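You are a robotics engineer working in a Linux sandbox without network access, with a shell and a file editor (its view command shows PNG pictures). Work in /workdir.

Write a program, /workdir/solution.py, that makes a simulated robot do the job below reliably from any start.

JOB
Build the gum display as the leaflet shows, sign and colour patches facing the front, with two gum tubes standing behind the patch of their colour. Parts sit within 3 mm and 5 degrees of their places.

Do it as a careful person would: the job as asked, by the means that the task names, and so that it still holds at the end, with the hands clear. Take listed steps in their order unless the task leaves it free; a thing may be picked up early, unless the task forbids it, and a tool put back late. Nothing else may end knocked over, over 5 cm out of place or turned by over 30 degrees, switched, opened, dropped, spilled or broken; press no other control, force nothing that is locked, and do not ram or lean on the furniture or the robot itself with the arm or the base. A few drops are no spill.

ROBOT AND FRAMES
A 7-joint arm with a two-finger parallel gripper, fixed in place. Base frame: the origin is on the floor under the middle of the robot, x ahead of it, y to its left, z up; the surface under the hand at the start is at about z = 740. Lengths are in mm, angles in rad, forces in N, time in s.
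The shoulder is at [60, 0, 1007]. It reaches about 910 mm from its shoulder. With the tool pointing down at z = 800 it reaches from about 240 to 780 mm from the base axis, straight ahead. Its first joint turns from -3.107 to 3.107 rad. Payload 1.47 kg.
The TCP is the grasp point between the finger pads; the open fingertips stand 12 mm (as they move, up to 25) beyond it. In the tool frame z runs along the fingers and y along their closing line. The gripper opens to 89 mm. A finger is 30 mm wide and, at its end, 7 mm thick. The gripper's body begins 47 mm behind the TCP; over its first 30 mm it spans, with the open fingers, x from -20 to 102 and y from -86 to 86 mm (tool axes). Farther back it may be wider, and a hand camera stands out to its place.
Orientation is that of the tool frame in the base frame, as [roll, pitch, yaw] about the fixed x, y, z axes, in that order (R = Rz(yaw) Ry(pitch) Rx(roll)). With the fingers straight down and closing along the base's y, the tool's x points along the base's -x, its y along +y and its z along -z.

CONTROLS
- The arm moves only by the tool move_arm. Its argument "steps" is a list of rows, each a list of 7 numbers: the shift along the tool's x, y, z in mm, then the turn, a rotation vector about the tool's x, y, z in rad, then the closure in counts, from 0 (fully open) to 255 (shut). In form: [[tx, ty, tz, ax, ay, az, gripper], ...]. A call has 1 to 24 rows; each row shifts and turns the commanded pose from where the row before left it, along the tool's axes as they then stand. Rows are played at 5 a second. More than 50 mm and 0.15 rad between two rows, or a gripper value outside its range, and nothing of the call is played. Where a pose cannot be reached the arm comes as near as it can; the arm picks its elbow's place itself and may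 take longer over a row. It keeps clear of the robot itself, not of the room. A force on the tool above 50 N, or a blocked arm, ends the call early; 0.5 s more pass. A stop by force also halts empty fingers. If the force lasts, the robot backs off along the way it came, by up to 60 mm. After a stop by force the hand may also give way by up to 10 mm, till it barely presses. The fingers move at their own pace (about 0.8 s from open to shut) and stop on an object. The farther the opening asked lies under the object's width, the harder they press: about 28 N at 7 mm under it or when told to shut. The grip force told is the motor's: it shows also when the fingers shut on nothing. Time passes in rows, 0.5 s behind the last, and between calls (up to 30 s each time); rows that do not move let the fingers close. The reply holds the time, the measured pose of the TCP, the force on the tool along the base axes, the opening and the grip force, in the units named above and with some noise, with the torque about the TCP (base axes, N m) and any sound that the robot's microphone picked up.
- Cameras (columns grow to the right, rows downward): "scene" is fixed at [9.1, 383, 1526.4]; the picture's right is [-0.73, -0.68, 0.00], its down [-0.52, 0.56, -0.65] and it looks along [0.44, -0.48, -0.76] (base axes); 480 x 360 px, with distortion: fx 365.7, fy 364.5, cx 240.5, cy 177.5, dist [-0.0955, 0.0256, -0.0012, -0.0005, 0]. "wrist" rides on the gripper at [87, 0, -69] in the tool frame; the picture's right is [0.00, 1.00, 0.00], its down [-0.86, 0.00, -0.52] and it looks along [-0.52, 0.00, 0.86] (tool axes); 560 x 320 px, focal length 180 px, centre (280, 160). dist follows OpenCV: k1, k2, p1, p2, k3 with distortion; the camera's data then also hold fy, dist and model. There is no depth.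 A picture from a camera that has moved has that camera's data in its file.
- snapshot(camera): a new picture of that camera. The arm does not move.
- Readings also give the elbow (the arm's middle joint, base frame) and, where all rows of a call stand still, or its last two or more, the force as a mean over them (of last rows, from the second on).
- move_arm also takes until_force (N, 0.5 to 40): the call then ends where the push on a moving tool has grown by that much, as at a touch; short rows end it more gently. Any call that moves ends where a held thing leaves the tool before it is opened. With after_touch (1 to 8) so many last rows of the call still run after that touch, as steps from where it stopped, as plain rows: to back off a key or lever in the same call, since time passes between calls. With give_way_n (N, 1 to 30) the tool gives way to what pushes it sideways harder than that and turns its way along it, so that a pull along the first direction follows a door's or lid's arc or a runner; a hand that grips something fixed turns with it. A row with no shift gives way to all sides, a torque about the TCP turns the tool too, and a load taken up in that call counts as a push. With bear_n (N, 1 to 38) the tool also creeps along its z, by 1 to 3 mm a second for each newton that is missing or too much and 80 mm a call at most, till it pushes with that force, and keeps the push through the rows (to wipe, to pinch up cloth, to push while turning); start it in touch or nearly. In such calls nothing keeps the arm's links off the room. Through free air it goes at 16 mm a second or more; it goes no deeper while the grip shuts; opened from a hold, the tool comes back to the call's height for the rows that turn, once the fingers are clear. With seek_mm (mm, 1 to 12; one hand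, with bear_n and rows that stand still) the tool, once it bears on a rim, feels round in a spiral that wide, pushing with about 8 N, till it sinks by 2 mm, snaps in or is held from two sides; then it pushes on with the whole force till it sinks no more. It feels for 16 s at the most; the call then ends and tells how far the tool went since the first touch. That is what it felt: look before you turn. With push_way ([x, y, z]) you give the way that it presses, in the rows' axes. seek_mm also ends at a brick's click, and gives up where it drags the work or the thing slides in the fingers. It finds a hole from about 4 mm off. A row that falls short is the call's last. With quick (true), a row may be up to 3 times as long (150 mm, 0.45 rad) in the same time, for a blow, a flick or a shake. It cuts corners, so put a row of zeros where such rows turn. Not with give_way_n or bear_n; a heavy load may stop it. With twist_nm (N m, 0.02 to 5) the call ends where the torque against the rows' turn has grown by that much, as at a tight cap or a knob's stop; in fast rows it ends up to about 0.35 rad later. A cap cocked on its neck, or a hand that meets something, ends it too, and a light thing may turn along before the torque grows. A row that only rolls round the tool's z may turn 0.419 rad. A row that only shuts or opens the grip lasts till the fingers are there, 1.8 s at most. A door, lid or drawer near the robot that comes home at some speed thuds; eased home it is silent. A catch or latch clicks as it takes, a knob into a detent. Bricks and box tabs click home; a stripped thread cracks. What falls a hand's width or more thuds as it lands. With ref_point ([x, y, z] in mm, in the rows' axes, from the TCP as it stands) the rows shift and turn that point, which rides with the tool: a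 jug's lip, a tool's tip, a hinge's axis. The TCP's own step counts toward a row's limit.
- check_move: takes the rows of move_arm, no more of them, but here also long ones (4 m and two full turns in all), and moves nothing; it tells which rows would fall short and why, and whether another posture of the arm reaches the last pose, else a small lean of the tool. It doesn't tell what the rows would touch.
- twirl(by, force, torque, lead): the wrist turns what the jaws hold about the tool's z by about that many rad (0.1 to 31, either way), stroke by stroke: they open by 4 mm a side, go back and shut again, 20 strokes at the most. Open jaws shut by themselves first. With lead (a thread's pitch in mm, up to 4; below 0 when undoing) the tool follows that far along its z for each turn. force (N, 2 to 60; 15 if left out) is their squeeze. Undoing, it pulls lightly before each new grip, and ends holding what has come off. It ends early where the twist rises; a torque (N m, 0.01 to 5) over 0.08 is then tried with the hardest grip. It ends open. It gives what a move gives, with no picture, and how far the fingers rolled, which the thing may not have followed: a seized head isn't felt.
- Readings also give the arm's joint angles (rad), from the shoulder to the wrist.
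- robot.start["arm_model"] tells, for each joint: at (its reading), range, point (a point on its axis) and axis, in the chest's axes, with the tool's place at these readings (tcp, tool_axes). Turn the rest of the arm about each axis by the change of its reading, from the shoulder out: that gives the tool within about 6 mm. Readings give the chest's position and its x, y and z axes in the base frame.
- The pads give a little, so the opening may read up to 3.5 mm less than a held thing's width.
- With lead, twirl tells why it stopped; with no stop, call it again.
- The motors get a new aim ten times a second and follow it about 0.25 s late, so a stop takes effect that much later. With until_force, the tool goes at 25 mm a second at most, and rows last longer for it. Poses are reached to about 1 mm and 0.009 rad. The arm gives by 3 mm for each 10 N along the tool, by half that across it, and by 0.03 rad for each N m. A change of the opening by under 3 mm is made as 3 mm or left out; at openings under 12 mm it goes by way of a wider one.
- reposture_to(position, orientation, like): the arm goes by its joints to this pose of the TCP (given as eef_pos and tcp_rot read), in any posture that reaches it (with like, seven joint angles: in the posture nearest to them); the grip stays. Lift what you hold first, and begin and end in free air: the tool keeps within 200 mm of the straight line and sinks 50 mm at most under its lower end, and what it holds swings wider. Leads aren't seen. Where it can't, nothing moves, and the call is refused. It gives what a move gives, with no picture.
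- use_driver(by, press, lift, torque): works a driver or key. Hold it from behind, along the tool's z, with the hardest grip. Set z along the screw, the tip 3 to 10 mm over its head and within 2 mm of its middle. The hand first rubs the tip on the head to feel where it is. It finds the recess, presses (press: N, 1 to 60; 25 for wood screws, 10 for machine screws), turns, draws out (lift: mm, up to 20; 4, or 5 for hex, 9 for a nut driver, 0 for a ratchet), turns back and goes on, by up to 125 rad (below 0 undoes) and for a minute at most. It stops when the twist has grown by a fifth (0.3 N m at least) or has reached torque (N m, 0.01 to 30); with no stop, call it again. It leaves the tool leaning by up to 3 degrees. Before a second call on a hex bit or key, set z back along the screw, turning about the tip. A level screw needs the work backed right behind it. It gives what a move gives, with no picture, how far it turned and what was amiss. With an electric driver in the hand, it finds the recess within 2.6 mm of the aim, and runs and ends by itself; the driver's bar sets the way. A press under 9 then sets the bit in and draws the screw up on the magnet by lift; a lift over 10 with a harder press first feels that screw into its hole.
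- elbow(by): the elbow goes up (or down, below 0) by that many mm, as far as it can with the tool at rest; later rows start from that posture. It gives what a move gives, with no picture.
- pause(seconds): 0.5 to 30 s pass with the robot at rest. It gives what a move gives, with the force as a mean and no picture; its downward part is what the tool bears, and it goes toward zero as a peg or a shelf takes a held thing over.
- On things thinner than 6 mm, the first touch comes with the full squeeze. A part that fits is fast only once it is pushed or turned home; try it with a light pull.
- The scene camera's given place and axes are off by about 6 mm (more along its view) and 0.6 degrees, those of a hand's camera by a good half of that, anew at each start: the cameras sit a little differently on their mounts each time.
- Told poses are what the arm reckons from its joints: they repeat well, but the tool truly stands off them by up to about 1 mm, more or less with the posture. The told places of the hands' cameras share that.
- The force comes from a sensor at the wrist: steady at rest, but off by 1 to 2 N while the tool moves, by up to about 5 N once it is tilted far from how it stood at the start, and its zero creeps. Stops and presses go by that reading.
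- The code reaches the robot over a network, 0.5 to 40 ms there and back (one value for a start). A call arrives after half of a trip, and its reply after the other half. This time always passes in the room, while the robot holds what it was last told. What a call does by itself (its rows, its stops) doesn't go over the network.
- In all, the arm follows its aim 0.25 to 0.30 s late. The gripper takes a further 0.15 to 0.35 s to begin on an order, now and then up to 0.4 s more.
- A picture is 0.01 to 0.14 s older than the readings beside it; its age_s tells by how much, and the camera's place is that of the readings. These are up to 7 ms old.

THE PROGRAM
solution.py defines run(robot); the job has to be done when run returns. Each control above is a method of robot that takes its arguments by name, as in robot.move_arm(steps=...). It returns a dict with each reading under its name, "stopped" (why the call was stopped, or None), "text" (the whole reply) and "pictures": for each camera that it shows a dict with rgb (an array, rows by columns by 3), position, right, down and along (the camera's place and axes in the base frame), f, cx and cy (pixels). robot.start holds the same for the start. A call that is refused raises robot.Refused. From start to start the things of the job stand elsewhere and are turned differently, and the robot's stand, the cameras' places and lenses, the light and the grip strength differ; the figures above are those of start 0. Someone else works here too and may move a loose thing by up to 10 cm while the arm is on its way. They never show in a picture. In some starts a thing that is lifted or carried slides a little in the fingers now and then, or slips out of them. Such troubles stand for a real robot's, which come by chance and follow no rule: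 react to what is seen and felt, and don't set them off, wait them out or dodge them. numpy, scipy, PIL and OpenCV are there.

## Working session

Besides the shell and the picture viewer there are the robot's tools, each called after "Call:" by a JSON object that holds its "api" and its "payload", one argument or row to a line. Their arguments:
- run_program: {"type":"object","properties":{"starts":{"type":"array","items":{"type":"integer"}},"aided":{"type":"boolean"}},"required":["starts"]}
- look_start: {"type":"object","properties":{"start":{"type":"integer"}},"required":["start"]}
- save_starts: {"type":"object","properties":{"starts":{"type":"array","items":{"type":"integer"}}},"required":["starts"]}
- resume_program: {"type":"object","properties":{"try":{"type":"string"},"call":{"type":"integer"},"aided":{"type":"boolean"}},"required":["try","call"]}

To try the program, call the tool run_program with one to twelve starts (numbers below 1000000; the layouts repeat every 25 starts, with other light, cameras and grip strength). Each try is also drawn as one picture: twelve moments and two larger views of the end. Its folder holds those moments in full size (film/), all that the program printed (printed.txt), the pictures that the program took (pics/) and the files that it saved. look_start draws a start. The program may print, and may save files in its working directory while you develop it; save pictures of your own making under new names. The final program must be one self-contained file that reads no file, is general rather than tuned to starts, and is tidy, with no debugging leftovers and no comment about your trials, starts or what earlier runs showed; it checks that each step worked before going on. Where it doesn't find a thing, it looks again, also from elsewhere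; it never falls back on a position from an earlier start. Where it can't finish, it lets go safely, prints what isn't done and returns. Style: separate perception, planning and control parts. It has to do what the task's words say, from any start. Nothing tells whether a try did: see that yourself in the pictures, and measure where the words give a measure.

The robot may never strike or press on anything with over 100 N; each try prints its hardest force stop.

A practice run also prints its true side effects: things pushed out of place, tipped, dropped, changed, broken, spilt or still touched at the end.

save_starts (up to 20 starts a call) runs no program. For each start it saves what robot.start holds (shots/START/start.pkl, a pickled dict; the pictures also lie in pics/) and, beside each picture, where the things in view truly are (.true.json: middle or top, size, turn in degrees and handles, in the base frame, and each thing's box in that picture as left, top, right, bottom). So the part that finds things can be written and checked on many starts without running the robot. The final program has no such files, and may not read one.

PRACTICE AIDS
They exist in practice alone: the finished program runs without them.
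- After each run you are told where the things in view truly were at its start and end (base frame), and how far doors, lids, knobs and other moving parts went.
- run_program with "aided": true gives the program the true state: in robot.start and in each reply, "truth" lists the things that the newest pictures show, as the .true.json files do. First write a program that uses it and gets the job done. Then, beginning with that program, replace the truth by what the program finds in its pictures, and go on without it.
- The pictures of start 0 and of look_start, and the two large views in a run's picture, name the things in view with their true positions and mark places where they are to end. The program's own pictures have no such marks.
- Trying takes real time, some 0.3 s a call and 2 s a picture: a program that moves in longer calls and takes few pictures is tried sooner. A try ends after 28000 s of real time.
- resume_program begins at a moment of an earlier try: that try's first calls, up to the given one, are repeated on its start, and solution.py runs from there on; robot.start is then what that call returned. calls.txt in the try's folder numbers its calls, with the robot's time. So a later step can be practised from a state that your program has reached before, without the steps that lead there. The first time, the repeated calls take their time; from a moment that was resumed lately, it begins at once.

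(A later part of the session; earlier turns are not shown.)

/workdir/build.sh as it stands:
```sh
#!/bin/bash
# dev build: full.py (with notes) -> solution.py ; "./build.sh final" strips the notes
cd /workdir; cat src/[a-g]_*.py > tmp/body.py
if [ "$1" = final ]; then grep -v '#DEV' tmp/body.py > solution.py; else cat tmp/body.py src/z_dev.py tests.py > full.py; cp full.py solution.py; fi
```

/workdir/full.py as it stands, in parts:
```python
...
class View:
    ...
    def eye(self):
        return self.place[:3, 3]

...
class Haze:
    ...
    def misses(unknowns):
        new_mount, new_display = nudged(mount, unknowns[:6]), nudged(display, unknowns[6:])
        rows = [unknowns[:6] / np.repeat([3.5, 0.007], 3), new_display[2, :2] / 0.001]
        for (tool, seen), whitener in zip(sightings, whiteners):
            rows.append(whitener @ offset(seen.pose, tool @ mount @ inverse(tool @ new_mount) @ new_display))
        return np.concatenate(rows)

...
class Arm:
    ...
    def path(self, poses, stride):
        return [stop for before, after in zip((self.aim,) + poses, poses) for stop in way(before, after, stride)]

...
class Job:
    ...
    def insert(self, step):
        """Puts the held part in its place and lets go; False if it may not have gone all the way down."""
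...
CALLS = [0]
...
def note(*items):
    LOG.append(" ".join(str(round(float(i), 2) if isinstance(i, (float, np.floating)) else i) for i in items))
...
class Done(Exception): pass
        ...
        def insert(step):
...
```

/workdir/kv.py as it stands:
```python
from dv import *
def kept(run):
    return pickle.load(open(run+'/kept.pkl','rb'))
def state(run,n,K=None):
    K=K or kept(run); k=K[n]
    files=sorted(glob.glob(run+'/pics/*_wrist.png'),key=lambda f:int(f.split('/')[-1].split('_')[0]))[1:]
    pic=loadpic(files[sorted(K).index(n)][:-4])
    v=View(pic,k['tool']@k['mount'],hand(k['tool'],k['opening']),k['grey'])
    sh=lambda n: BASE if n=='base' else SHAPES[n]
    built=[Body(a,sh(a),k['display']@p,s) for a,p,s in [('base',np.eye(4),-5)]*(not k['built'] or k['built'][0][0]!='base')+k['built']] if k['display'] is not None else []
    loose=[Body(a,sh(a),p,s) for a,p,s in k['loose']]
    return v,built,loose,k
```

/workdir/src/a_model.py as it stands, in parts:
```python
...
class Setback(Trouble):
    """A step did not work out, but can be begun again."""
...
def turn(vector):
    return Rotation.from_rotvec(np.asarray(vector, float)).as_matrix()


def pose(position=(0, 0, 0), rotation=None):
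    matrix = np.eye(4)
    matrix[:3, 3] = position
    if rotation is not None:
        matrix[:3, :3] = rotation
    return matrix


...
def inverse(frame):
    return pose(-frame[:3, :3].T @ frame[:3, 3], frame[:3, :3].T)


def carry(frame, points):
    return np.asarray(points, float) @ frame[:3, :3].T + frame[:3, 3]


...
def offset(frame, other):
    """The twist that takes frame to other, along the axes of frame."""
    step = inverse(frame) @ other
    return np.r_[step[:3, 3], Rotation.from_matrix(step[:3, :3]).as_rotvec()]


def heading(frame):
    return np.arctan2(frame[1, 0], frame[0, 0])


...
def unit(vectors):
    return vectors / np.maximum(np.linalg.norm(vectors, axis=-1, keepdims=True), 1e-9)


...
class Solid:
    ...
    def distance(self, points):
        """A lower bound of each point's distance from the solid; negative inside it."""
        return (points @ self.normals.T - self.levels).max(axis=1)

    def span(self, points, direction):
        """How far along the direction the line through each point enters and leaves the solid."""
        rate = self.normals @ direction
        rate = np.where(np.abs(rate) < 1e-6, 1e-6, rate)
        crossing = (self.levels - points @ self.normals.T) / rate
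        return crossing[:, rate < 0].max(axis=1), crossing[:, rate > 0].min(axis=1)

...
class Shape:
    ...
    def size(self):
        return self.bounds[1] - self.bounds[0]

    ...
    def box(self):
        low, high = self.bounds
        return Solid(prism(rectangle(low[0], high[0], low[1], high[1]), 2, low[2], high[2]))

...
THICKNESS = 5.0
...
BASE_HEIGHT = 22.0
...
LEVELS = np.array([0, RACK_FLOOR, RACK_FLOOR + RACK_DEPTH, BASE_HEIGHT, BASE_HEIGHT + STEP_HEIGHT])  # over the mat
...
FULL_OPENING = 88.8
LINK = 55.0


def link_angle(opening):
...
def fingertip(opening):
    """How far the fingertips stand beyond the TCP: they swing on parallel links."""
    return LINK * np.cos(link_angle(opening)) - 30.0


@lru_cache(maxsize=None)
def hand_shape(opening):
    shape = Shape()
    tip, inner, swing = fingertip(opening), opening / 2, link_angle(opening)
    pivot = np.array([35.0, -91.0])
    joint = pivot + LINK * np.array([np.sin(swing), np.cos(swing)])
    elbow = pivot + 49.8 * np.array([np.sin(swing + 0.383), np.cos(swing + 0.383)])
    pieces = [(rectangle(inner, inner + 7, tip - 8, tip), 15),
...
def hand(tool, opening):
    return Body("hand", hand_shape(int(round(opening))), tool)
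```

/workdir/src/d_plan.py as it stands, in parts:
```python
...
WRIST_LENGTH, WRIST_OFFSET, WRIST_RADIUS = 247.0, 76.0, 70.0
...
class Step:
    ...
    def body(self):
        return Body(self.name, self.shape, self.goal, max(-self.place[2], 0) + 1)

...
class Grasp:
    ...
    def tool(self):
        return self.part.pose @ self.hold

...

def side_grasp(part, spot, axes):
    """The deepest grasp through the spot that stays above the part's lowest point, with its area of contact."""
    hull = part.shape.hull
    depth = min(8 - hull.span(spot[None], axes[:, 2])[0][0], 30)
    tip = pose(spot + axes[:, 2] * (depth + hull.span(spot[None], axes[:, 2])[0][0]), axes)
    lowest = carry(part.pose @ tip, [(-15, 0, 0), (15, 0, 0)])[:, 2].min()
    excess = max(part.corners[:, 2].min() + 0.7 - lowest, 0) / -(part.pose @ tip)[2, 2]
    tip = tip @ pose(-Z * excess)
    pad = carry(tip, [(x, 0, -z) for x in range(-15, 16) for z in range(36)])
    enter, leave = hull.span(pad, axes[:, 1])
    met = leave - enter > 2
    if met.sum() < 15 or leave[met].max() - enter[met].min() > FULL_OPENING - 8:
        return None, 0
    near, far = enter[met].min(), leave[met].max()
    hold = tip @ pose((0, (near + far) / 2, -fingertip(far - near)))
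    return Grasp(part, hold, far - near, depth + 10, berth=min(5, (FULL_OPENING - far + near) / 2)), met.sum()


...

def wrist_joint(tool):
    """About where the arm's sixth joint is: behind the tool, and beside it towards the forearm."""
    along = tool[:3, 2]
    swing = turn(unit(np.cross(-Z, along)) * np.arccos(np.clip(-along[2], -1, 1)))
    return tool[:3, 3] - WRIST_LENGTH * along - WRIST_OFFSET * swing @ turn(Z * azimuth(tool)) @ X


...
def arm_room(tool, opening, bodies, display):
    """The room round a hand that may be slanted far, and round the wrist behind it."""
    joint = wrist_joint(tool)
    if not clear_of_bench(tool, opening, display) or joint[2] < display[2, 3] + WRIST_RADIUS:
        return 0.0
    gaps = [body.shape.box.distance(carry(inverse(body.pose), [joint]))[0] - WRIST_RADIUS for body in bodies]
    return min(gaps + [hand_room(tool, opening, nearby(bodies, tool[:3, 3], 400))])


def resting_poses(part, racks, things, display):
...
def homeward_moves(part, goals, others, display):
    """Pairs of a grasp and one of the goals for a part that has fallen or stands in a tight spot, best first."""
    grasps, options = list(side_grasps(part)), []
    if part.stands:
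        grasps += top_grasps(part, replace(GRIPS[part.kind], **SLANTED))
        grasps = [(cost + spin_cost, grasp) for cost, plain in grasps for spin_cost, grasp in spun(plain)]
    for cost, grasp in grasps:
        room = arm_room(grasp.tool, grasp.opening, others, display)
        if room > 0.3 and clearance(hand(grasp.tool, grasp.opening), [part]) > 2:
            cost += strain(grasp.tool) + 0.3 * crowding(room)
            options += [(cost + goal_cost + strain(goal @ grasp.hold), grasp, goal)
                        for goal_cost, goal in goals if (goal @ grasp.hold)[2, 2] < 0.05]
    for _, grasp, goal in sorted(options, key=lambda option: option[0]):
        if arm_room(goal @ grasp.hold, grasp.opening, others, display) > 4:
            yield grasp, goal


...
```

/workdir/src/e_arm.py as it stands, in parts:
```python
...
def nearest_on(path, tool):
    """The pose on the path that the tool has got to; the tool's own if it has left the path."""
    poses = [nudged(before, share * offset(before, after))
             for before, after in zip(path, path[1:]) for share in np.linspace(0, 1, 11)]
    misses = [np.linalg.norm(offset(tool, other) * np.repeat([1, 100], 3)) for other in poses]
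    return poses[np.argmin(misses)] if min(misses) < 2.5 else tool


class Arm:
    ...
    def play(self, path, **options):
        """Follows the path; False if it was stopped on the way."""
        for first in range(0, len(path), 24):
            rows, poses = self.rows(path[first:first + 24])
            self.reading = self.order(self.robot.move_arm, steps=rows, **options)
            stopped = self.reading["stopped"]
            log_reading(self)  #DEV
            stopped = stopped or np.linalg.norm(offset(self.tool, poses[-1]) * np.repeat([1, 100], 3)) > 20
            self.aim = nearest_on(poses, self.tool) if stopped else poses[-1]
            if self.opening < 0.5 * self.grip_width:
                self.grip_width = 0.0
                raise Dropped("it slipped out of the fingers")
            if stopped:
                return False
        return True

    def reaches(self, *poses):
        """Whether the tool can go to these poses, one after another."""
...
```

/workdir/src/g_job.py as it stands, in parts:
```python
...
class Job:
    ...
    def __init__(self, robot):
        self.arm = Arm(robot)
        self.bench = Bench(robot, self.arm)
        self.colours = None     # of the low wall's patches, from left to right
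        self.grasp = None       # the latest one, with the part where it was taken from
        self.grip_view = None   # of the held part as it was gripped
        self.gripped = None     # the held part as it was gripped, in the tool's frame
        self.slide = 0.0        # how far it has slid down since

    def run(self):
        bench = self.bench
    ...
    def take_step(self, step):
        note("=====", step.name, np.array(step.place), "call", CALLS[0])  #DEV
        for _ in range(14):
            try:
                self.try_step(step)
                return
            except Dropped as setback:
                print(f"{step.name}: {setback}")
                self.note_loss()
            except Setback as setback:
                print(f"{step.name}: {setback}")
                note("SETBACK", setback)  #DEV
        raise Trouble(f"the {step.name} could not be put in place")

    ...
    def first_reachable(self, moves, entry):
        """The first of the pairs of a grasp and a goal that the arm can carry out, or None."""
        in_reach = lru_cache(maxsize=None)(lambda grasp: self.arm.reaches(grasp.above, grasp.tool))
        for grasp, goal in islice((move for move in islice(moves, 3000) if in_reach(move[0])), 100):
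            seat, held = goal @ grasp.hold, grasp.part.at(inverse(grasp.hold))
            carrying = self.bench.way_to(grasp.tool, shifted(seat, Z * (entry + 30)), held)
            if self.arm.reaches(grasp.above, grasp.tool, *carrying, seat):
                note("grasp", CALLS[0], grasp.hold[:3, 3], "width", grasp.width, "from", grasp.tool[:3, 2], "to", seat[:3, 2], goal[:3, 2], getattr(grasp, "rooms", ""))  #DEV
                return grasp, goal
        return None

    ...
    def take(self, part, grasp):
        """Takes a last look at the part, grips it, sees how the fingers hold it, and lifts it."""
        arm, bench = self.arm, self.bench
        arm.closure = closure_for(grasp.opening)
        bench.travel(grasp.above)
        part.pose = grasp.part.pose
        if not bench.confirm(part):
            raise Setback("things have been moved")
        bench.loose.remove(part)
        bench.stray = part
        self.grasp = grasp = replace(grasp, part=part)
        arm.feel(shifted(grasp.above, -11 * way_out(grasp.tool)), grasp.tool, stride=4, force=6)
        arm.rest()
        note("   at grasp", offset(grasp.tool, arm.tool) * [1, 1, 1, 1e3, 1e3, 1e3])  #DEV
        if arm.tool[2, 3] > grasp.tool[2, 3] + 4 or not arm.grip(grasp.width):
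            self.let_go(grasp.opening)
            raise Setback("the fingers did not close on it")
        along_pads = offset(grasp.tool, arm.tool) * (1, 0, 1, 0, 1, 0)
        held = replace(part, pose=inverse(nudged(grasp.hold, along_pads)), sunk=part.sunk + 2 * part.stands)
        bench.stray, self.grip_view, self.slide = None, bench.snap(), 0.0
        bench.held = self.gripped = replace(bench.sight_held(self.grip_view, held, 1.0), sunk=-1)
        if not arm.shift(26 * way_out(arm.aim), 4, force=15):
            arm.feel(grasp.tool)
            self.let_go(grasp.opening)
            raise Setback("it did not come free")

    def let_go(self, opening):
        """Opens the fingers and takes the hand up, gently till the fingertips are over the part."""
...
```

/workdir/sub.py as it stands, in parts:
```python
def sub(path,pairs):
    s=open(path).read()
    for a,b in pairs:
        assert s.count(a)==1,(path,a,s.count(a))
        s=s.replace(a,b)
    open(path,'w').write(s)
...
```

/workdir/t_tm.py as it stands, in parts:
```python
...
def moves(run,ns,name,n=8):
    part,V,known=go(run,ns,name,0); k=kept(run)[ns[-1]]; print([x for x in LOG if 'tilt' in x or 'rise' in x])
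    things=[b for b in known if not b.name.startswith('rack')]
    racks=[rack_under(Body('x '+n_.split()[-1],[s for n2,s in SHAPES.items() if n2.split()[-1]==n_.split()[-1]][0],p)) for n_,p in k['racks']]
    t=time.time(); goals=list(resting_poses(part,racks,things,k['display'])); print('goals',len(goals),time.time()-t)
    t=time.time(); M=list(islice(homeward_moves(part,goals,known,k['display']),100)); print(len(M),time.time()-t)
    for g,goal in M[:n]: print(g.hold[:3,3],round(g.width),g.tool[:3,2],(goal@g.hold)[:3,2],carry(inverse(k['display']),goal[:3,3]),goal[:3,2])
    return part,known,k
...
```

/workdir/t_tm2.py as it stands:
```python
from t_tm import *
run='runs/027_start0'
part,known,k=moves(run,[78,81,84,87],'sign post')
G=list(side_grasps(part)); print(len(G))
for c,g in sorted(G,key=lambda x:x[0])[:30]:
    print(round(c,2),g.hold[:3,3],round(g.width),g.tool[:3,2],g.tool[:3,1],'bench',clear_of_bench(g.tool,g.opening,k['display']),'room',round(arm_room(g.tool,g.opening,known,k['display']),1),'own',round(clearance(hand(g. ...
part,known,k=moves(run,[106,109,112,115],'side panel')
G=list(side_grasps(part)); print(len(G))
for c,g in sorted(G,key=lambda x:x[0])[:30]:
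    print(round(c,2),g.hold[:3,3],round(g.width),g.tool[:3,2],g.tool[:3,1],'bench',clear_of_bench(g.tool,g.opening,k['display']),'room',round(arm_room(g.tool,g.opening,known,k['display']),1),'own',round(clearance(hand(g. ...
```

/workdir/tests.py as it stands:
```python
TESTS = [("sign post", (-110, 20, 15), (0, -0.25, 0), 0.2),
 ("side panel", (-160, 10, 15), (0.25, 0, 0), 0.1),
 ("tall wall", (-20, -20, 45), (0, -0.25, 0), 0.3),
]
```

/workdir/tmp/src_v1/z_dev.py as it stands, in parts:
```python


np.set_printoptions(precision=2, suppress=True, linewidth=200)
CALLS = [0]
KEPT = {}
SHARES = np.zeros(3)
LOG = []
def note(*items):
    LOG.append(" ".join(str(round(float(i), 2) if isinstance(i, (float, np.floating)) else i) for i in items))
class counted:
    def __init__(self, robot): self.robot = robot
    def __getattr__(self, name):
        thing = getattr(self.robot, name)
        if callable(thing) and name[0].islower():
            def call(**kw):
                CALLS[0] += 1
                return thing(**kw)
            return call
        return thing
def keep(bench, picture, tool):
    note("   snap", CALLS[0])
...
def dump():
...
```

View /workdir/tmp/a.png

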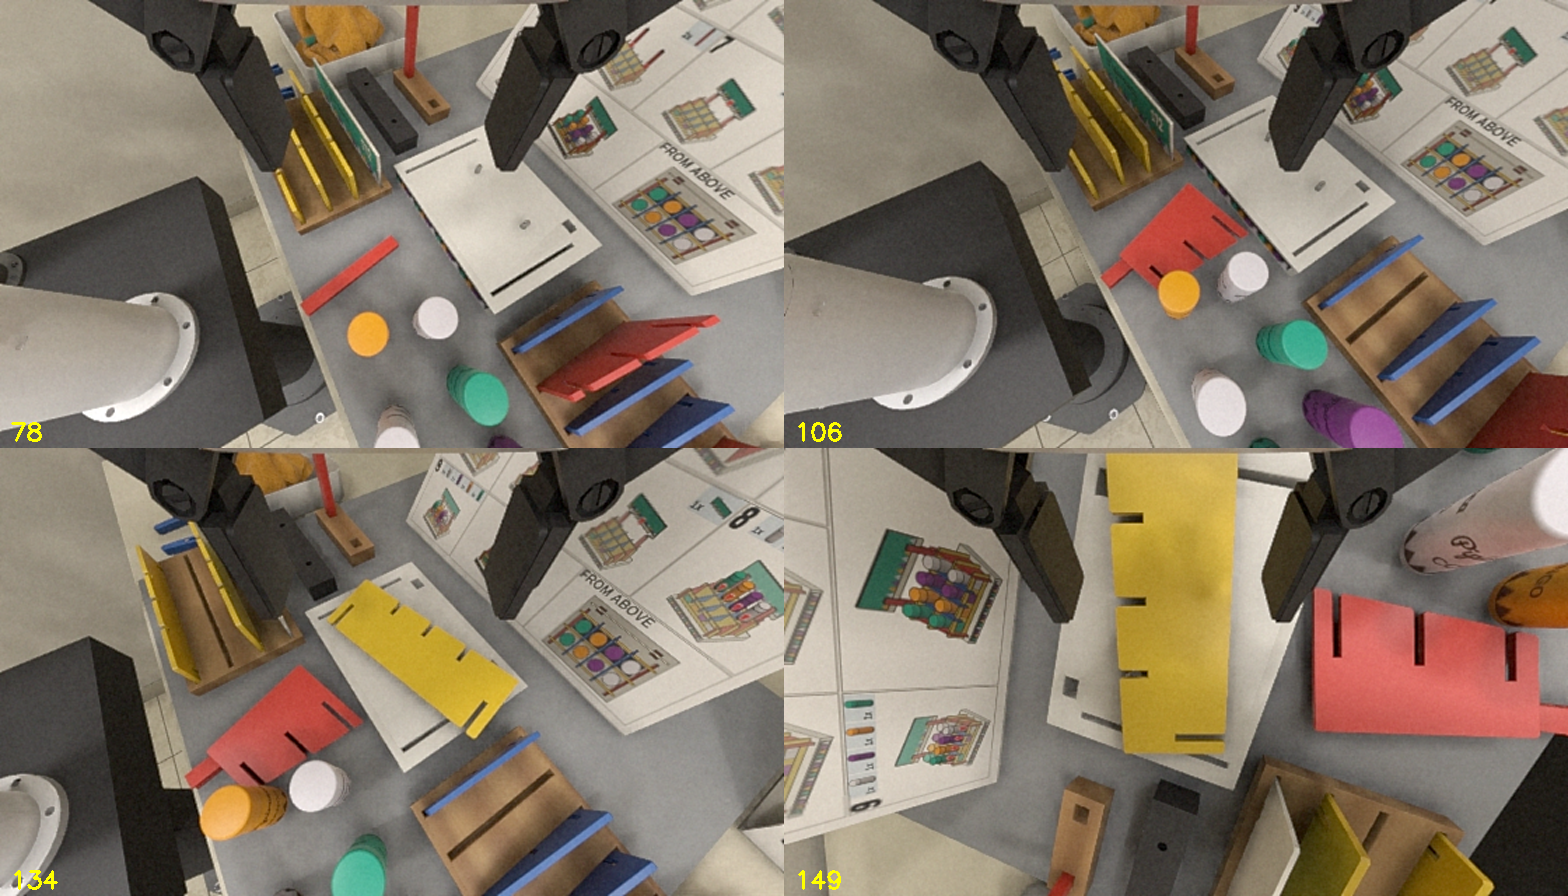

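```bash
cd /workdir; export OMP_NUM_THREADS=1 OPENBLAS_NUM_THREADS=1; cat sub.py; cat > tmp/p1.py <<'E'
import sys; sys.path.insert(0,'/workdir')
import re
p='/workdir/src/d_plan.py'; s=open(p).read()
a=s.index('def side_grasp(part'); b=s.index('def wrist_joint')
s=s[:a]+'''def side_grasp(part, spot, axes, floor):
    """The deepest grasp through the spot that keeps the fingers above the floor, with its area of contact."""
    hull = part.shape.hull
    entry = hull.span(spot[None], axes[:, 2])[0][0]
    tip = pose(spot + axes[:, 2] * min(8, entry + 30), axes)
    for settled in (False, True):
        enter, leave = hull.span(carry(tip, PAD), axes[:, 1])
        met = leave - enter > 2
        if met.sum() < 15 or leave[met].max() - enter[met].min() > FULL_OPENING - 8:
            return None, 0
        near, far = enter[met].min(), leave[met].max()
        hold = tip @ pose((0, (near + far) / 2, -fingertip(far - near)))
        grasp = Grasp(part, hold, far - near, 30, berth=min(5, (FULL_OPENING - far + near) / 2))
        if settled:
            return grasp, met.sum()
        lowest = min(hand(grasp.tool, grasp.opening).corners[:, 2].min() - 0.8,
                     hand(grasp.tool, grasp.width).corners[:, 2].min() + 0.5)
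        tip = tip @ pose(Z * max(floor - lowest, 0) / grasp.tool[2, 2])


def side_grasps(part, floor):
    """Ways to take a part that lies anyhow, across either of its short sides, each with a cost.

    A plate that lies a little tilted is also pinched with the fingers level."""
    shape, up = part.shape, part.pose[2, :3]
    first, second, length = np.eye(3)[np.argsort(shape.size)]
    frames = [(first, second, length), (second, first, length)]
    if shape.size.min() <= THICKNESS and 0.01 < abs(up @ second) < 0.35:
        level = turn(unit(np.cross(second, up)) * -np.arcsin(up @ second))
        frames.append((level @ second, level @ first, level @ length))
    for (closing, third, lengthwise), share, angle, side in product(frames, np.linspace(-1, 1, 5),
                                                                    np.arange(24) * np.pi / 12, (-1, 1)):
        inward = np.cos(angle) * third + np.sin(angle) * lengthwise
        if up @ inward < -0.55 and (shape.period or closing[1]):
            along = share * (shape.size @ length / 2 - 20)
            axes = np.c_[np.cross(side * closing, inward), side * closing, inward]
            grasp, area = side_grasp(part, shape.middle + along * length, axes, floor)
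            if grasp:
                yield (40 + 2 * abs(along)) / area, grasp


'''+s[b:]
s=s.replace('''    gaps = [body.shape.box.distance(carry(inverse(body.pose), [joint]))[0] - WRIST_RADIUS for body in bodies]
''','''    gaps = [body.shape.box.distance(carry(inverse(body.pose), [joint]))[0] - WRIST_RADIUS for body in bodies]
    corners = hand(tool, opening).corners
    gaps += [body.shape.hull.distance(carry(inverse(body.pose), corners)).min() for body in bodies]
''')
s=s.replace('''    grasps, options = list(side_grasps(part)), []
''','''    lowest, levels = part.corners[:, 2].min(), display[2, 3] - BASE_HEIGHT + LEVELS
    grasps, options = list(side_grasps(part, levels[levels < lowest + 3].max(initial=lowest))), []
''')
open(p,'w').write(s)
p='/workdir/src/a_model.py'; s=open(p).read()
s=s.replace("LINK = 55.0\n","LINK = 55.0\nPAD = np.array([(x, 0, -z) for x in range(-15, 16) for z in range(36)])  # from the middle of the fingertips\n")
open(p,'w').write(s)
E
python tmp/p1.py; ./build.sh; cat >> t_tm2.py <<'E'
part,known,k=moves(run,[134,137,140,143],'tall wall')
E
sed -i 's/side_grasps(part)/side_grasps(part,k["display"][2,3]-22)/; s/\[:30\]/[:4]/' t_tm2.py; python t_tm2.py
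```

```text
def sub(path,pairs):
    s=open(path).read()
    for a,b in pairs:
        assert s.count(a)==1,(path,a,s.count(a))
        s=s.replace(a,b)
    open(path,'w').write(s)
def between(path,start,end,new):
    s=open(path).read()
    assert s.count(start)==1,(start,s.count(start))
    i=s.index(start); j=s.index(end,i+1) if end else len(s)
    open(path,'w').write(s[:i]+new+s[j:])
runs/027_start0 sign post 3.1 s
 -> (array([307.75, -37.97, 754.23]), np.float64(90.9)) [([540.0, 225.0, 820.0], 0), ([307.0, -39.0, 755.0], 90)]
['    rise -0.43', '    tilt 4.67 203 139']
goals 57 0.33550095558166504
100 1.6349539756774902
[24.41  0.   91.91] 16 [ 0.7   0.19 -0.69] [-0.5   0.5  -0.71] [-195.    0.  -22.] [ 0. -0.  1.]
[24.41  0.   91.91] 16 [ 0.7   0.19 -0.69] [-0.71 -0.   -0.71] [-195.    0.  -22.] [ 0. -0.  1.]
[24.41  0.   91.91] 16 [ 0.7   0.19 -0.69] [-0.5  -0.5  -0.71] [-160.    0.  -22.] [ 0. -0.  1.]
[24.41  0.   91.91] 16 [ 0.7   0.19 -0.69] [-0.5   0.5  -0.71] [-160.    0.  -22.] [ 0. -0.  1.]
[24.41  0.   91.91] 16 [ 0.7   0.19 -0.69] [-0.71 -0.   -0.71] [-160.    0.  -22.] [ 0. -0.  1.]
[ 24.78   0.   116.03] 16 [ 0.7   0.19 -0.69] [ 0.   -0.71 -0.71] [-195.    0.  -22.] [ 0. -0.  1.]
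[ 24.78   0.   116.03] 16 [ 0.7   0.19 -0.69] [-0.    0.71 -0.71] [-195.    0.  -22.] [ 0. -0.  1.]
[ 24.78   0.   116.03] 16 [ 0.7   0.19 -0.69] [-0.5  -0.5  -0.71] [-195.    0.  -22.] [ 0. -0.  1.]
69
0.13 [21.04  0.   67.5 ] 16 [ 0.    0.08 -1.  ] [ 0.18 -0.98 -0.08] bench True room -3.2 own 5.0 0.8
0.13 [21.04  0.   67.5 ] 16 [ 0.    0.08 -1.  ] [-0.18  0.98  0.08] bench True room -3.2 own 5.0 0.8
0.18 [23.62  0.   61.17] 16 [-0.25  0.03 -0.97] [ 0.18 -0.98 -0.08] bench True room 7.6 own 5.0 0.8
0.18 [23.62  0.   61.17] 16 [-0.25  0.03 -0.97] [-0.18  0.98  0.08] bench True room 0.0 own 5.0 0.8
runs/027_start0 side panel 4.4 s
 -> (array([342.65, -62.33, 758.47]), np.float64(100.2)) [([342.0, -62.0, 759.0], 101), ([482.0, -349.0, 802.0], 0)]
['    rise -4.17', '    tilt 10.38 296 177']
goals 32 0.3174464702606201
0 0.3146324157714844
54
0.15 [-18.7    6.82  37.26] 77 [-0.22 -0.07 -0.97] [-0.31  0.95 -0.  ] bench True room -10.6 own 4.4 3.0
0.15 [-18.7    6.82  37.26] 77 [-0.22 -0.07 -0.97] [ 0.31 -0.95  0.  ] bench True room -10.6 own 4.4 3.0
0.16 [-21.06   6.5   37.46] 77 [ 0.03  0.01 -1.  ] [-0.31  0.95 -0.  ] bench True room -13.1 own 4.5 5.3
0.16 [-21.06   6.5   37.46] 77 [ 0.03  0.01 -1.  ] [ 0.31 -0.95  0.  ] bench True room -13.1 own 4.5 5.3
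runs/027_start0 tall wall 4.0 s
 -> (array([502.76, -55.75, 783.21]), np.float64(78.9)) [([502.0, -56.0, 785.0], 80)]
['    rise -10.92', '    tilt 11.63 403 305']
goals 24 0.4011411666870117
100 6.856426954269409
[ -7.95 -48.67  38.62] 74 [-0.12  0.43 -0.89] [-0.85  0.17 -0.5 ] [-176.67  239.94   90.07] [ 0. -1. -0.]
[ -7.95 -92.67  38.62] 74 [-0.12  0.43 -0.89] [-0.85  0.17 -0.5 ] [-176.67  239.94   90.07] [ 0. -1. -0.]
[-8.86 -2.41 38.77] 74 [-0.05  0.19 -0.98] [ 0.95 -0.19 -0.26] [-176.6   165.94   89.99] [-0.  1.  0.]
[-8.86 -2.41 38.77] 74 [-0.05  0.19 -0.98] [ 0.95 -0.19 -0.26] [-176.6   165.94   89.99] [-0.  1.  0.]
[ -8.86 -46.41  38.77] 74 [-0.05  0.19 -0.98] [-0.95  0.19 -0.26] [-176.67  239.94   90.07] [ 0. -1. -0.]
[ -6.48 -94.61  38.35] 74 [-0.18  0.64 -0.75] [-0.69  0.14 -0.71] [-176.67  239.94   90.07] [ 0. -1. -0.]
[-8.34 -8.5  38.76] 74 [-0.18  0.64 -0.75] [-0.69  0.14 -0.71] [-176.67  239.94   90.07] [ 0. -1. -0.]
[ -6.48 -50.61  38.35] 74 [-0.18  0.64 -0.75] [-0.69  0.14 -0.71] [-176.67  239.94   90.07] [ 0. -1. -0.]
```

```bash
cd /workdir; export OMP_NUM_THREADS=1 OPENBLAS_NUM_THREADS=1; cat > tmp/p2.py <<'E'
import sys; sys.path.insert(0,'/workdir')
from sub import *
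sub('/workdir/src/g_job.py',[
('''        self.slide = 0.0        # how far it has slid down since
''','''        self.slide = 0.0        # how far it has slid down since
        self.misses = []        # the tool's poses at grasps that have failed in this step
'''),
('''        note("=====", step.name, np.array(step.place), "call", CALLS[0])  #DEV
''','''        note("=====", step.name, np.array(step.place), "call", CALLS[0])  #DEV
        self.misses.clear()
'''),
('''        in_reach = lru_cache(maxsize=None)(lambda grasp: self.arm.reaches(grasp.above, grasp.tool))
        for grasp, goal in islice((move for move in islice(moves, 3000) if in_reach(move[0])), 100):
''','''        @lru_cache(maxsize=None)
        def worth_trying(grasp):
            untried = all(separation(grasp.tool, miss) > 12 for miss in self.misses)
            return untried and self.arm.reaches(grasp.above, grasp.tool)

        for grasp, goal in islice((move for move in islice(moves, 3000) if worth_trying(move[0])), 100):
'''),
('''        self.grasp = grasp = replace(grasp, part=part)
''','''        self.grasp = grasp = replace(grasp, part=part)
        self.misses.append(grasp.tool)
'''),
('''            raise Setback("it did not come free")
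''','''            raise Setback("it did not come free")
        self.misses.pop()
'''),
])
sub('/workdir/src/a_model.py',[
('''def heading(frame):''','''def separation(frame, other):
    """How far apart two poses are, with 0.01 rad counted as 1 mm."""
    return np.linalg.norm(offset(frame, other) * np.repeat([1, 100], 3))


def heading(frame):'''),
])
sub('/workdir/src/e_arm.py',[
('misses = [np.linalg.norm(offset(tool, other) * np.repeat([1, 100], 3)) for other in poses]','misses = [separation(tool, other) for other in poses]'),
('np.linalg.norm(offset(self.tool, poses[-1]) * np.repeat([1, 100], 3)) > 20','separation(self.tool, poses[-1]) > 20'),
])
E
python tmp/p2.py; cat rs.py t_f.py
```

```text
import sys,re,glob
for r in sys.argv[1:]:
    L=open(r+'/log.txt').read().split('\n'); print('##',r, open(r+'/printed.txt').read().strip().replace('\n',' | ')[:600])
    out=[]
    num=lambda l:[float(x) for x in re.findall(r'-?\d+\.?\d*(?:e-?\d+)?',l)]
    for l in L:
        s=l.strip()
        if s.startswith('====='): out.append('\n '+s[6:s.index('[')].replace(' gum tube','').replace('lane ','').replace('side ','').strip()+'@'+s.split()[-1])
        elif not out: continue
        elif s.startswith('slide') and num(s)[0]>.35: out.append('SLID%.2f'%num(s)[0])
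        elif s.startswith('gap'): out.append('g%.1f'%num(s)[0])
        elif s.startswith('SEEK'): q=num(s); out.append('SEEK%.1f(%.1f,%.1f)'%(q[0],q[4],q[5]))
        elif s.startswith('placed'): q=num(s); out.append('p(%.1f,%.1f)%.2f'%(q[0],q[1],q[6]))
        elif s.startswith('display') and (num(s)[4]<.7 or max(map(abs,num(s)[:2]))>2): q=num(s); out.append('D(%.1f,%.1f,%.0f)%.2f'%(q[0],q[1],q[3],q[4]))
        elif s.startswith(('REGRIP','PRESS','SET RIGHT','touched','DROPPED','gone','SOUND')): out.append(s[:70])
    print(' '.join(out).replace('\n ',' |'))
from kv import *
import sys
def final(r):
    K=kept(r); T={}
    last=sorted(K)[-1]; D=K[last]['display']; inv=inverse(D)
    steps=building_steps()+stocking_steps(FLAVOURS)
    got={}
    for n in sorted(K)[-6:]:
        for x in K[n]['truth'] or []:
            for i,s in enumerate(steps):
                g=np.array(s.place)+np.mean(s.shape.bounds,0)
                e=carry(inv,x['centre'])-g
                if x['name']==s.name and np.linalg.norm(e)<15: got[i]=(e,x['tilt'])
    ref=np.mean([got[i][0] for i in got if i<9],0)
    print(r[5:],'ref',ref,' '.join('%s(%.1f,%.1f,%.1f)%s'%(steps[i].name.split()[-1][:3],*(got[i][0]-ref),'t%d'%got[i][1] if got[i][1] else '') for i in sorted(got) if i>=11 or np.abs(got[i][0]-ref).max()>1.2))
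for r in sys.argv[1:]: final(r)
```

```bash
cd /workdir; cat > rs.py <<'E'
import sys,re,glob
for r in sys.argv[1:]:
    L=open(r+'/log.txt').read().split('\n'); print('##',r, open(r+'/printed.txt').read().strip().replace('\n',' | ')[:500])
    out=[]
    num=lambda l:[float(x) for x in re.findall(r'-?\d+\.?\d*(?:e-?\d+)?',l)]
    for l in L:
        s=l.strip()
        if s.startswith('====='): out.append('\n '+s[6:s.index('[')].replace(' gum tube','').replace('lane ','').replace('side ','').strip()+'@'+s.split()[-1])
        elif not out: continue
        elif s.startswith('slide') and num(s)[0]>1.4: out.append('SLID%.1f'%num(s)[0])
        elif s.startswith('gap') and abs(num(s)[0])>2: out.append('g%.1f'%num(s)[0])
        elif s.startswith('SEEK'): q=num(s); out.append('SEEK%.1f(%.1f,%.1f)'%(q[0],q[4],q[5]))
        elif s.startswith('PROBE'): q=num(s); out.append('PR%.1f:%.1f'%(q[0],q[1]))
        elif s.startswith('placed'):
            q=num(s)
            if q[6]<.62 or max(abs(q[0]),abs(q[1]))>1: out.append('p(%.1f,%.1f)%.2f'%(q[0],q[1],q[6]))
        elif s.startswith('display') and (num(s)[4]<.7 or max(map(abs,num(s)[:2]))>2): q=num(s); out.append('D(%.1f,%.1f,%.0f)%.2f'%(q[0],q[1],q[3],q[4]))
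        elif s.startswith('found'): q=num(s); out.append('F(%.0f,%.0f,%.0f|%.0f,%.0f,%.0f)'%tuple(q[:6]))
        elif s.startswith(('PRESS','SET RIGHT','DROPPED','gone','SOUND','SETBACK')): out.append(re.sub(r'\s+',' ',s)[:60])
    print(' '.join(out).replace('\n ',' |'))
E
echo "TESTS = []" > tests.py; ./build.sh; python -c "import solution"
```

```text
(no output)
```

Call:
{"api": "run_program", "payload": {
  "starts": [16,4,23,3],
  "aided": true
}}

```text
start 16: the program ran to its end; ended at 1313 s after 869 calls; force stops 0; side effects: none; picture: runs/028_start16/film.png
truly, at the start (base frame, mm): side panel middle [482.0, -335.0, 802.0], turned -90.0 degrees; side panel middle [482.0, -449.0, 802.0], turned -90.0 degrees; step block middle [435.0, 82.0, 763.0], turned 93.0 degrees; low wall middle [280.0, 57.0, 776.0], turned -90.0 degrees; medium wall middle [356.0, 57.0, 785.0], turned -90.0 degrees; tall wall middle [318.0, 57.0, 790.0], turned -90.0 degrees; lane divider middle [482.0, -297.0, 777.0], turned -90.0 degrees; lane divider middle [482.0, -373.0, 777.0], turned -90.0 degrees; lane divider middle [482.0, -411.0, 777.0], turned -90.0 degrees; sign post middle [540.0, 125.0, 820.0], turned -90.0 degrees; sign post middle [540.0, 45.0, 820.0], turned -90.0 degrees; header sign middle [394.0, 57.0, 789.0], turned -90.0 degrees; teal gum tube middle [358.0, -298.0, 787.0], turned -55.0 degrees; teal gum tube middle [290.0, -366.0, 787.0], turned -106.0 degrees; orange gum tube middle [358.0, -434.0, 787.0], turned -21.0 degrees; orange gum tube middle [298.0, -216.0, 787.0], turned 124.0 degrees
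truly, at the end (base frame, mm): side panel middle [495.0, -240.0, 806.0], turned -90.0 degrees; side panel middle [495.0, -50.0, 806.0], turned -90.0 degrees; step block middle [519.0, -146.0, 785.0], turned 90.0 degrees; low wall middle [448.0, -145.0, 794.0], turned -90.0 degrees; medium wall middle [496.0, -145.0, 803.0], turned -90.0 degrees; tall wall middle [544.0, -146.0, 808.0], turned -90.0 degrees; lane divider middle [496.0, -98.0, 825.0], turned -90.0 degrees; lane divider middle [496.0, -145.0, 825.0], turned -90.0 degrees; lane divider middle [496.0, -193.0, 825.0], turned -90.0 degrees; sign post middle [571.0, -70.0, 824.0], turned -90.0 degrees; sign post middle [571.0, -220.0, 824.0], turned -90.0 degrees; header sign middle [571.0, -145.0, 898.0], turned -90.0 degrees; teal gum tube middle [520.0, -74.0, 837.0], turned -15.0 degrees; teal gum tube middle [471.0, -74.0, 809.0], turned -53.0 degrees; orange gum tube middle [472.0, -122.0, 809.0], turned 29.0 degrees; orange gum tube middle [519.0, -121.0, 837.0], turned 160.0 degrees
step block: it had to be moved before it could be taken the right way
sign post: it slipped out of the fingers

start 4: the program ran to its end; ended at 1206 s after 797 calls; force stops 0; side effects: none; picture: runs/028_start4/film.png
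truly, at the start (base frame, mm): side panel middle [613.0, 210.0, 802.0], turned -45.0 degrees; side panel middle [694.0, 130.0, 802.0], turned -45.0 degrees; step block middle [303.0, 472.0, 763.0], turned 132.0 degrees; low wall middle [193.0, 344.0, 776.0], turned -45.0 degrees; medium wall middle [247.0, 398.0, 785.0], turned -45.0 degrees; tall wall middle [220.0, 371.0, 790.0], turned -45.0 degrees; lane divider middle [586.0, 237.0, 777.0], turned -45.0 degrees; lane divider middle [640.0, 183.0, 777.0], turned -45.0 degrees; lane divider middle [667.0, 156.0, 777.0], turned -45.0 degrees; sign post middle [329.0, 576.0, 820.0], turned -45.0 degrees; sign post middle [385.0, 520.0, 820.0], turned -45.0 degrees; header sign middle [274.0, 425.0, 789.0], turned -45.0 degrees; teal gum tube middle [499.0, 149.0, 787.0], turned -10.0 degrees; teal gum tube middle [499.0, 52.0, 787.0], turned -61.0 degrees; orange gum tube middle [595.0, 52.0, 787.0], turned 24.0 degrees; orange gum tube middle [403.0, 149.0, 787.0], turned -95.0 degrees
truly, at the end (base frame, mm): side panel middle [555.0, 286.0, 806.0], turned -45.0 degrees; side panel middle [420.0, 421.0, 806.0], turned -45.0 degrees; step block middle [504.0, 371.0, 785.0], turned 135.0 degrees; low wall middle [453.0, 320.0, 794.0], turned -45.0 degrees; medium wall middle [487.0, 353.0, 803.0], turned -45.0 degrees; tall wall middle [521.0, 387.0, 808.0], turned -45.0 degrees; lane divider middle [454.0, 387.0, 825.0], turned -45.0 degrees; lane divider middle [487.0, 354.0, 825.0], turned -45.0 degrees; lane divider middle [520.0, 320.0, 825.0], turned -45.0 degrees; sign post middle [489.0, 460.0, 824.0], turned -44.0 degrees; sign post middle [595.0, 354.0, 824.0], turned -45.0 degrees; header sign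 middle [541.0, 408.0, 898.0], turned -45.0 degrees; teal gum tube middle [452.0, 421.0, 837.0], turned 18.0 degrees; teal gum tube middle [419.0, 388.0, 809.0], turned -22.0 degrees; orange gum tube middle [453.0, 354.0, 809.0], turned 65.0 degrees; orange gum tube middle [487.0, 388.0, 837.0], turned -71.0 degrees
step block: it had to be moved before it could be taken the right way
white gum tube: it slipped out of the fingers

start 23: the program ran to its end; ended at 1093 s after 718 calls; force stops 0; side effects: none; picture: runs/028_start23/film.png
truly, at the start (base frame, mm): side panel middle [578.0, 245.0, 802.0], turned -45.0 degrees; side panel middle [658.0, 165.0, 802.0], turned -45.0 degrees; step block middle [360.0, 623.0, 763.0], turned 136.0 degrees; low wall middle [158.0, 380.0, 776.0], turned -45.0 degrees; medium wall middle [211.0, 433.0, 785.0], turned -45.0 degrees; tall wall middle [184.0, 407.0, 790.0], turned -45.0 degrees; lane divider middle [551.0, 272.0, 777.0], turned -45.0 degrees; lane divider middle [605.0, 219.0, 777.0], turned -45.0 degrees; lane divider middle [631.0, 192.0, 777.0], turned -45.0 degrees; sign post middle [293.0, 612.0, 820.0], turned -45.0 degrees; sign post middle [350.0, 555.0, 820.0], turned -45.0 degrees; header sign middle [238.0, 460.0, 789.0], turned -45.0 degrees; teal gum tube middle [464.0, 184.0, 787.0], turned -10.0 degrees; teal gum tube middle [464.0, 88.0, 787.0], turned -61.0 degrees; orange gum tube middle [560.0, 88.0, 787.0], turned 24.0 degrees; orange gum tube middle [368.0, 184.0, 787.0], turned -95.0 degrees
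truly, at the end (base frame, mm): side panel middle [519.0, 322.0, 806.0], turned -45.0 degrees; side panel middle [385.0, 456.0, 806.0], turned -45.0 degrees; step block middle [469.0, 406.0, 785.0], turned 135.0 degrees; low wall middle [418.0, 355.0, 794.0], turned -45.0 degrees; medium wall middle [452.0, 389.0, 803.0], turned -45.0 degrees; tall wall middle [486.0, 423.0, 808.0], turned -45.0 degrees; lane divider middle [418.0, 422.0, 825.0], turned -45.0 degrees; lane divider middle [451.0, 389.0, 825.0], turned -45.0 degrees; lane divider middle [485.0, 355.0, 825.0], turned -45.0 degrees; sign post middle [453.0, 496.0, 824.0], turned -45.0 degrees; sign post middle [559.0, 390.0, 824.0], turned -45.0 degrees; header sign middle [506.0, 443.0, 898.0], turned -45.0 degrees; teal gum tube middle [418.0, 456.0, 837.0], turned 15.0 degrees; teal gum tube middle [385.0, 423.0, 809.0], turned -27.0 degrees; orange gum tube middle [416.0, 391.0, 809.0], turned 60.0 degrees; orange gum tube middle [451.0, 424.0, 837.0], turned -76.0 degrees

start 3: the program ran to its end; ended at 1071 s after 689 calls; force stops 0; side effects: none; picture: runs/028_start3/film.png
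truly, at the start (base frame, mm): side panel middle [482.0, -285.0, 802.0], turned -90.0 degrees; side panel middle [482.0, -399.0, 802.0], turned -90.0 degrees; step block middle [462.0, 134.0, 763.0], turned -90.0 degrees; low wall middle [280.0, 107.0, 776.0], turned -90.0 degrees; medium wall middle [356.0, 107.0, 785.0], turned -90.0 degrees; tall wall middle [318.0, 107.0, 790.0], turned -90.0 degrees; lane divider middle [482.0, -247.0, 777.0], turned -90.0 degrees; lane divider middle [482.0, -323.0, 777.0], turned -90.0 degrees; lane divider middle [482.0, -361.0, 777.0], turned -90.0 degrees; sign post middle [540.0, 175.0, 820.0], turned -90.0 degrees; sign post middle [540.0, 95.0, 820.0], turned -90.0 degrees; header sign middle [394.0, 107.0, 789.0], turned -90.0 degrees; teal gum tube middle [377.0, -246.0, 787.0], turned -55.0 degrees; teal gum tube middle [290.0, -316.0, 787.0], turned -106.0 degrees; orange gum tube middle [358.0, -384.0, 787.0], turned -21.0 degrees; orange gum tube middle [290.0, -180.0, 787.0], turned -140.0 degrees
truly, at the end (base frame, mm): side panel middle [495.0, -190.0, 806.0], turned -90.0 degrees; side panel middle [495.0, 0.0, 806.0], turned -90.0 degrees; low wall middle [446.0, -95.0, 794.0], turned -90.0 degrees; medium wall middle [494.0, -95.0, 803.0], turned -90.0 degrees; tall wall middle [542.0, -95.0, 808.0], turned -90.0 degrees; lane divider middle [494.0, -47.0, 825.0], turned -90.0 degrees; lane divider middle [494.0, -95.0, 825.0], turned -90.0 degrees; lane divider middle [494.0, -142.0, 825.0], turned -90.0 degrees; sign post middle [571.0, -20.0, 824.0], turned -90.0 degrees; sign post middle [571.0, -170.0, 824.0], turned -91.0 degrees; header sign middle [571.0, -95.0, 898.0], turned -90.0 degrees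; teal gum tube middle [519.0, -23.0, 837.0], turned -23.0 degrees; teal gum tube middle [470.0, -23.0, 809.0], turned -59.0 degrees; orange gum tube middle [316.0, -351.0, 766.0], turned 51.0 degrees; orange gum tube middle [519.0, -69.0, 837.0], turned -109.0 degrees; purple gum tube middle [290.0, -384.0, 787.0], turned -89.0 degrees
side panel: it does not sit in its place
side panel: it had to be moved before it could be taken the right way
low wall: it slipped out of the fingers
orange gum tube: it slipped out of the fingers
Not finished: the hand has no room to take the orange gum tube. Not in place: orange gum tube, purple gum tube, white gum tube.
```

```bash
cd /workdir; export OMP_NUM_THREADS=1 OPENBLAS_NUM_THREADS=1; python rs.py runs/028_*; python t_f.py runs/028_start{16,4,23}
```

```text
## runs/028_start16 step block: it had to be moved before it could be taken the right way | sign post: it slipped out of the fingers
 |panel@60  |panel@85 g10.9 PR0.9:0.0  |step block@114 SETBACK it had to be moved before it could be taken the righ F(-25,-1,-0|-0,0,0)  |tall wall@170 g34.7 SLID6.5 SEEK-7.8(-0.2,-1.7) p(1.0,-0.2)0.61 PRESS True -0.18  |medium wall@204  |low wall@230  |divider@256 p(0.0,-0.0)0.50  |divider@282 g23.2 SEEK-0.2(-1.1,0.0) p(-0.4,-0.1)0.40 PRESS True 0.23  |divider@315 g22.6 SEEK-0.2(-1.6,-0.6) p(-0.4,0.2)0.59  |sign post@342  |sign post@362 SOUND 372 | elbow: [151.9, -13.1, 1290.1] | joints allow a t DROPPED at [ 572.9 -70. 1020.1] from [540.09 124.06 752.59] F(69,122,-22|0,0,-1) D(-0.4,-0.8,7)0.63 D(-0.6,-0.2,8)0.63  |header sign@405 p(-0.0,1.3)0.62 SET RIGHT [-0. 1.33] True p(0.6,-0.1)0.58  |teal@449 p(1.7,0.2)0.89 SET RIGHT [1.67 0.21] True p(1.0,0.2)0.76  |orange@490 p(-1.2,-1.7)0.64 SET RIGHT [-1.23 -1.7 ] True D(0.3,-0.0,1)0.69 p(1.5,0.5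)0.59 SET RIGHT [1.48 0.53] True D(0.1,-0.1,-0)0.69 p(-0.6,0.1)0.57  |purple@542 p(1.1,-1.8)0.71 SET RIGHT [ 1.07 -1.78] True p(1.0,0.5)0.77  |white@585 p(-1.0,-2.2)0.64 SET RIGHT [-1.01 -2.21] True D(0.4,0.0,-0)0.66 p(0.9,-0.0)0.61  |teal@628 D(0.3,-0.7,-0)0.59 D(-0.2,0.1,-1)0.65 p(0.0,-0.0)0.61  |orange@653 D(0.0,-0.1,1)0.56 D(-0.0,-0.1,-1)0.60 p(-1.0,-1.9)0.75 SET RIGHT [-1. -1.93] True D(-0.3,0.6,2)0.62  |purple@690 D(-0.0,-0.3,-1)0.60 D(0.1,0.3,-0)0.60 p(-1.1,-2.1)0.85 SET RIGHT [-1.12 -2.14] True D(-0.0,-0.3,0)0.60  |white@731 D(0.2,0.2,-3)0.58 D(-0.3,-0.0,-1)0.60 p(1.5,-2.1)0.95 SET RIGHT [ 1.46 -2.14] True D(0.0,0.3,3)0.61  |header sign@777 D(-1.5,-0.8,-1)0.69 p(-0.1,-0.2)0.54  |teal@781 D(1.3,0.6,-0)0.64 p(0.1,1.7)0.58 SET RIGHT [0.09 1.66] True D(-0.3,-0.3,0)0.68 p(1.1,0.2)0.68  |orange@798 D(0.1,-0.2,1)0.66  |purple@801 D(-0.1,0.6,4)0.67 p(0.6,2.9)0.66 SET RIGHT [0.64 2.93] True D(0.3,-0.3,-1)0.65 p(1.3,-0.1)0.62  |white@817 D(-0.4,-0.2,-4)0.68  |teal@820 D(0.1,-0.2,2)0.68 p(1.0,1.2)0.85 SET RIGHT [1.04 1.17] True D(-0.2,-0.0,-0)0.67 p(1.0,0.1)0.85  |orange@841 D(0.1,0.2,1)0.62  |purple@844 D(-0.1,0.2,-3)0.63 p(1.6,-0.5)0.86 SET RIGHT [ 1.64 -0.52] True D(-0.4,-0.3,-0)0.64  |white@865 D(0.5,0.5,-1)0.62
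## runs/028_start23 
 |panel@62 g11.3 PR0.9:0.8  |panel@85 SLID2.8 SLID2.8 PRESS True 1.33  |step block@114 D(-0.1,1.1,-1)0.66  |tall wall@139  |medium wall@165  |low wall@186  |divider@212  |divider@238 p(-0.1,0.2)0.58  |divider@261  |sign post@282  |sign post@302  |header sign@322  |teal@349 p(-0.0,0.3)0.56  |orange@378 p(1.2,-0.9)0.61 SET RIGHT [ 1.19 -0.86] True p(0.3,0.2)0.51  |purple@414 p(1.3,-2.0)0.80 SET RIGHT [ 1.33 -1.99] True p(0.8,0.5)0.61  |white@458 p(-1.2,-2.3)0.83 SET RIGHT [-1.16 -2.34] True  |teal@497 D(0.3,-0.1,-1)0.69  |orange@523 D(-0.0,-0.2,-1)0.69 p(-0.9,-2.1)0.91 SET RIGHT [-0.89 -2.12] True  |purple@562 SLID5.8 SLID5.8 D(-0.0,0.1,-1)0.67 p(-0.4,-1.9)0.81 SET RIGHT [-0.42 -1.94] True  |white@606 D(-0.2,-0.1,1)0.67 p(0.5,-1.8)0.91 SET RIGHT [ 0.46 -1.79] True  |header sign@647  |teal@651 D(1.2,0.5,0)0.66 p(-0.2,0.2)0.56  |orange@655  |purple@658 p(-0.1,3.4)0.69 SET RIGHT [-0.08 3.37] True p(0.5,0.4)0.52  |white@675  |teal@678 p(1.1,0.1)0.96  |orange@681  |purple@684 p(0.5,1.7)0.75 SET RIGHT [0.54 1.7 ] True D(-0.1,-0.3,-0)0.63  |white@701 D(0.0,0.0,-0)0.66 p(0.6,-2.2)0.91 SET RIGHT [ 0.57 -2.19] True D(0.1,0.1,-0)0.66
## runs/028_start3 side panel: it does not sit in its place | side panel: it had to be moved before it could be taken the right way | low wall: it slipped out of the fingers | orange gum tube: it slipped out of the fingers | Not finished: the hand has no room to take the orange gum tube. Not in place: orange gum tube, purple gum tube, white gum tube.
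 |panel@63 SLID12.8 SLID12.8 g11.3 SLID12.5 PR0.9:10.7 PR-0.9:11.1 PR1.8:9.1 PR-1.8:9.9 PR2.7:7.9 SEEK5.1(1.2,-2.2) PRESS True 9.3 SETBACK it does not sit in its place F(11,-95,-5|0,-7,0) SETBACK it had to be moved before it could be taken the righ F(-12,-190,-15|0,0,0) g2.1  |panel@181 g11.8 PR0.9:0.3  |step block@210  |tall wall@233  |medium wall@259  |low wall@282 SOUND 297 6] | elbow: [-103.9, 47.0, 1251.0] | joints allow  DROPPED at [316. 63.9 934.4] from [280.19 106.95 751.67] F(-216,200,-18|-0,-0,-0)  |divider@340  |divider@362  |divider@383  |sign post@404  |sign post@425  |header sign@450  |teal@481  |orange@511 p(-0.3,-1.9)0.78 SET RIGHT [-0.33 -1.88] True p(0.9,0.2)0.61  |purple@556 p(-0.5,-2.9)0.72 SET RIGHT [-0.45 -2.9 ] True p(1.0,-0.2)0.56  |white@592 p(-0.4,-1.8)0.91 SET RIGHT [-0.4 -1.78] True  |teal@633 SLID1.8  |orange@662 DROPPED at [ 354.5 -381.3 869.9] from [ 357.54 -384.36 747.7 F(-146,-280,-5|-106,36,106)
## runs/028_start4 step block: it had to be moved before it could be taken the right way | white gum tube: it slipped out of the fingers
 |panel@62  |panel@85 SLID3.2 SLID3.2 PRESS True 0.96  |step block@114 SETBACK it had to be moved before it could be taken the righ F(-24,0,0|0,-0,0)  |tall wall@174  |medium wall@198  |low wall@225  |divider@256  |divider@282  |divider@308  |sign post@335  |sign post@359  |header sign@384  |teal@416 p(1.1,-0.8)0.81 SET RIGHT [ 1.09 -0.77] True p(-1.0,0.2)0.60  |orange@460  |purple@483 p(1.5,-2.8)0.75 SET RIGHT [ 1.46 -2.78] True p(0.0,-0.1)0.54  |white@521 SLID5.8 p(0.1,-2.0)0.78 SET RIGHT [ 0.09 -2. ] True  |teal@569 D(-0.1,-0.4,1)0.66 p(0.3,1.0)0.87  |orange@598 D(-0.2,0.2,1)0.67 p(-1.1,-2.2)0.79 SET RIGHT [-1.12 -2.16] True  |purple@639 SLID2.0 SLID1.8 g-2.1 D(0.2,0.2,-1)0.65 p(-0.2,-2.3)0.85 SET RIGHT [-0.19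 -2.33] True D(-0.1,-0.1,0)0.67  |white@685 DROPPED at [445.8 99.5 956.2] from [450.73 100.44 748.96] F(-206,-153,-22|-0,-0,-32) p(0.8,-2.0)0.91 SET RIGHT [ 0.8 -2. ] True  |header sign@752  |teal@756 p(-0.6,1.1)0.73  |orange@760  |purple@763 p(-0.5,2.7)0.64 SET RIGHT [-0.53 2.71] True p(0.2,0.0)0.59  |white@780  |teal@783  |orange@787 D(-0.5,-0.0,1)0.69  |purple@790 D(-0.1,-0.3,-3)0.69  |white@793
028_start16 ref [0.28 0.47 0.22] sig(-0.7,0.6,-0.0) tub(0.1,0.2,-0.0) tub(-0.7,0.7,-0.0) tub(-0.9,-0.0,-0.0) tub(0.3,-0.5,-0.0)
028_start4 ref [ 0.42 -0.33  0.19] sig(0.6,0.7,-0.0) tub(-1.4,1.3,-0.0) tub(0.2,0.8,-0.0) tub(-0.1,1.2,-0.0) tub(0.1,0.6,-0.0)
028_start23 ref [-0.41 -0.19 -0.56] sig(0.6,0.0,-0.0) tub(-0.5,0.1,-0.0) tub(0.2,1.7,-0.0) tub(0.8,0.0,-0.0) tub(0.1,3.0,-0.0)
```

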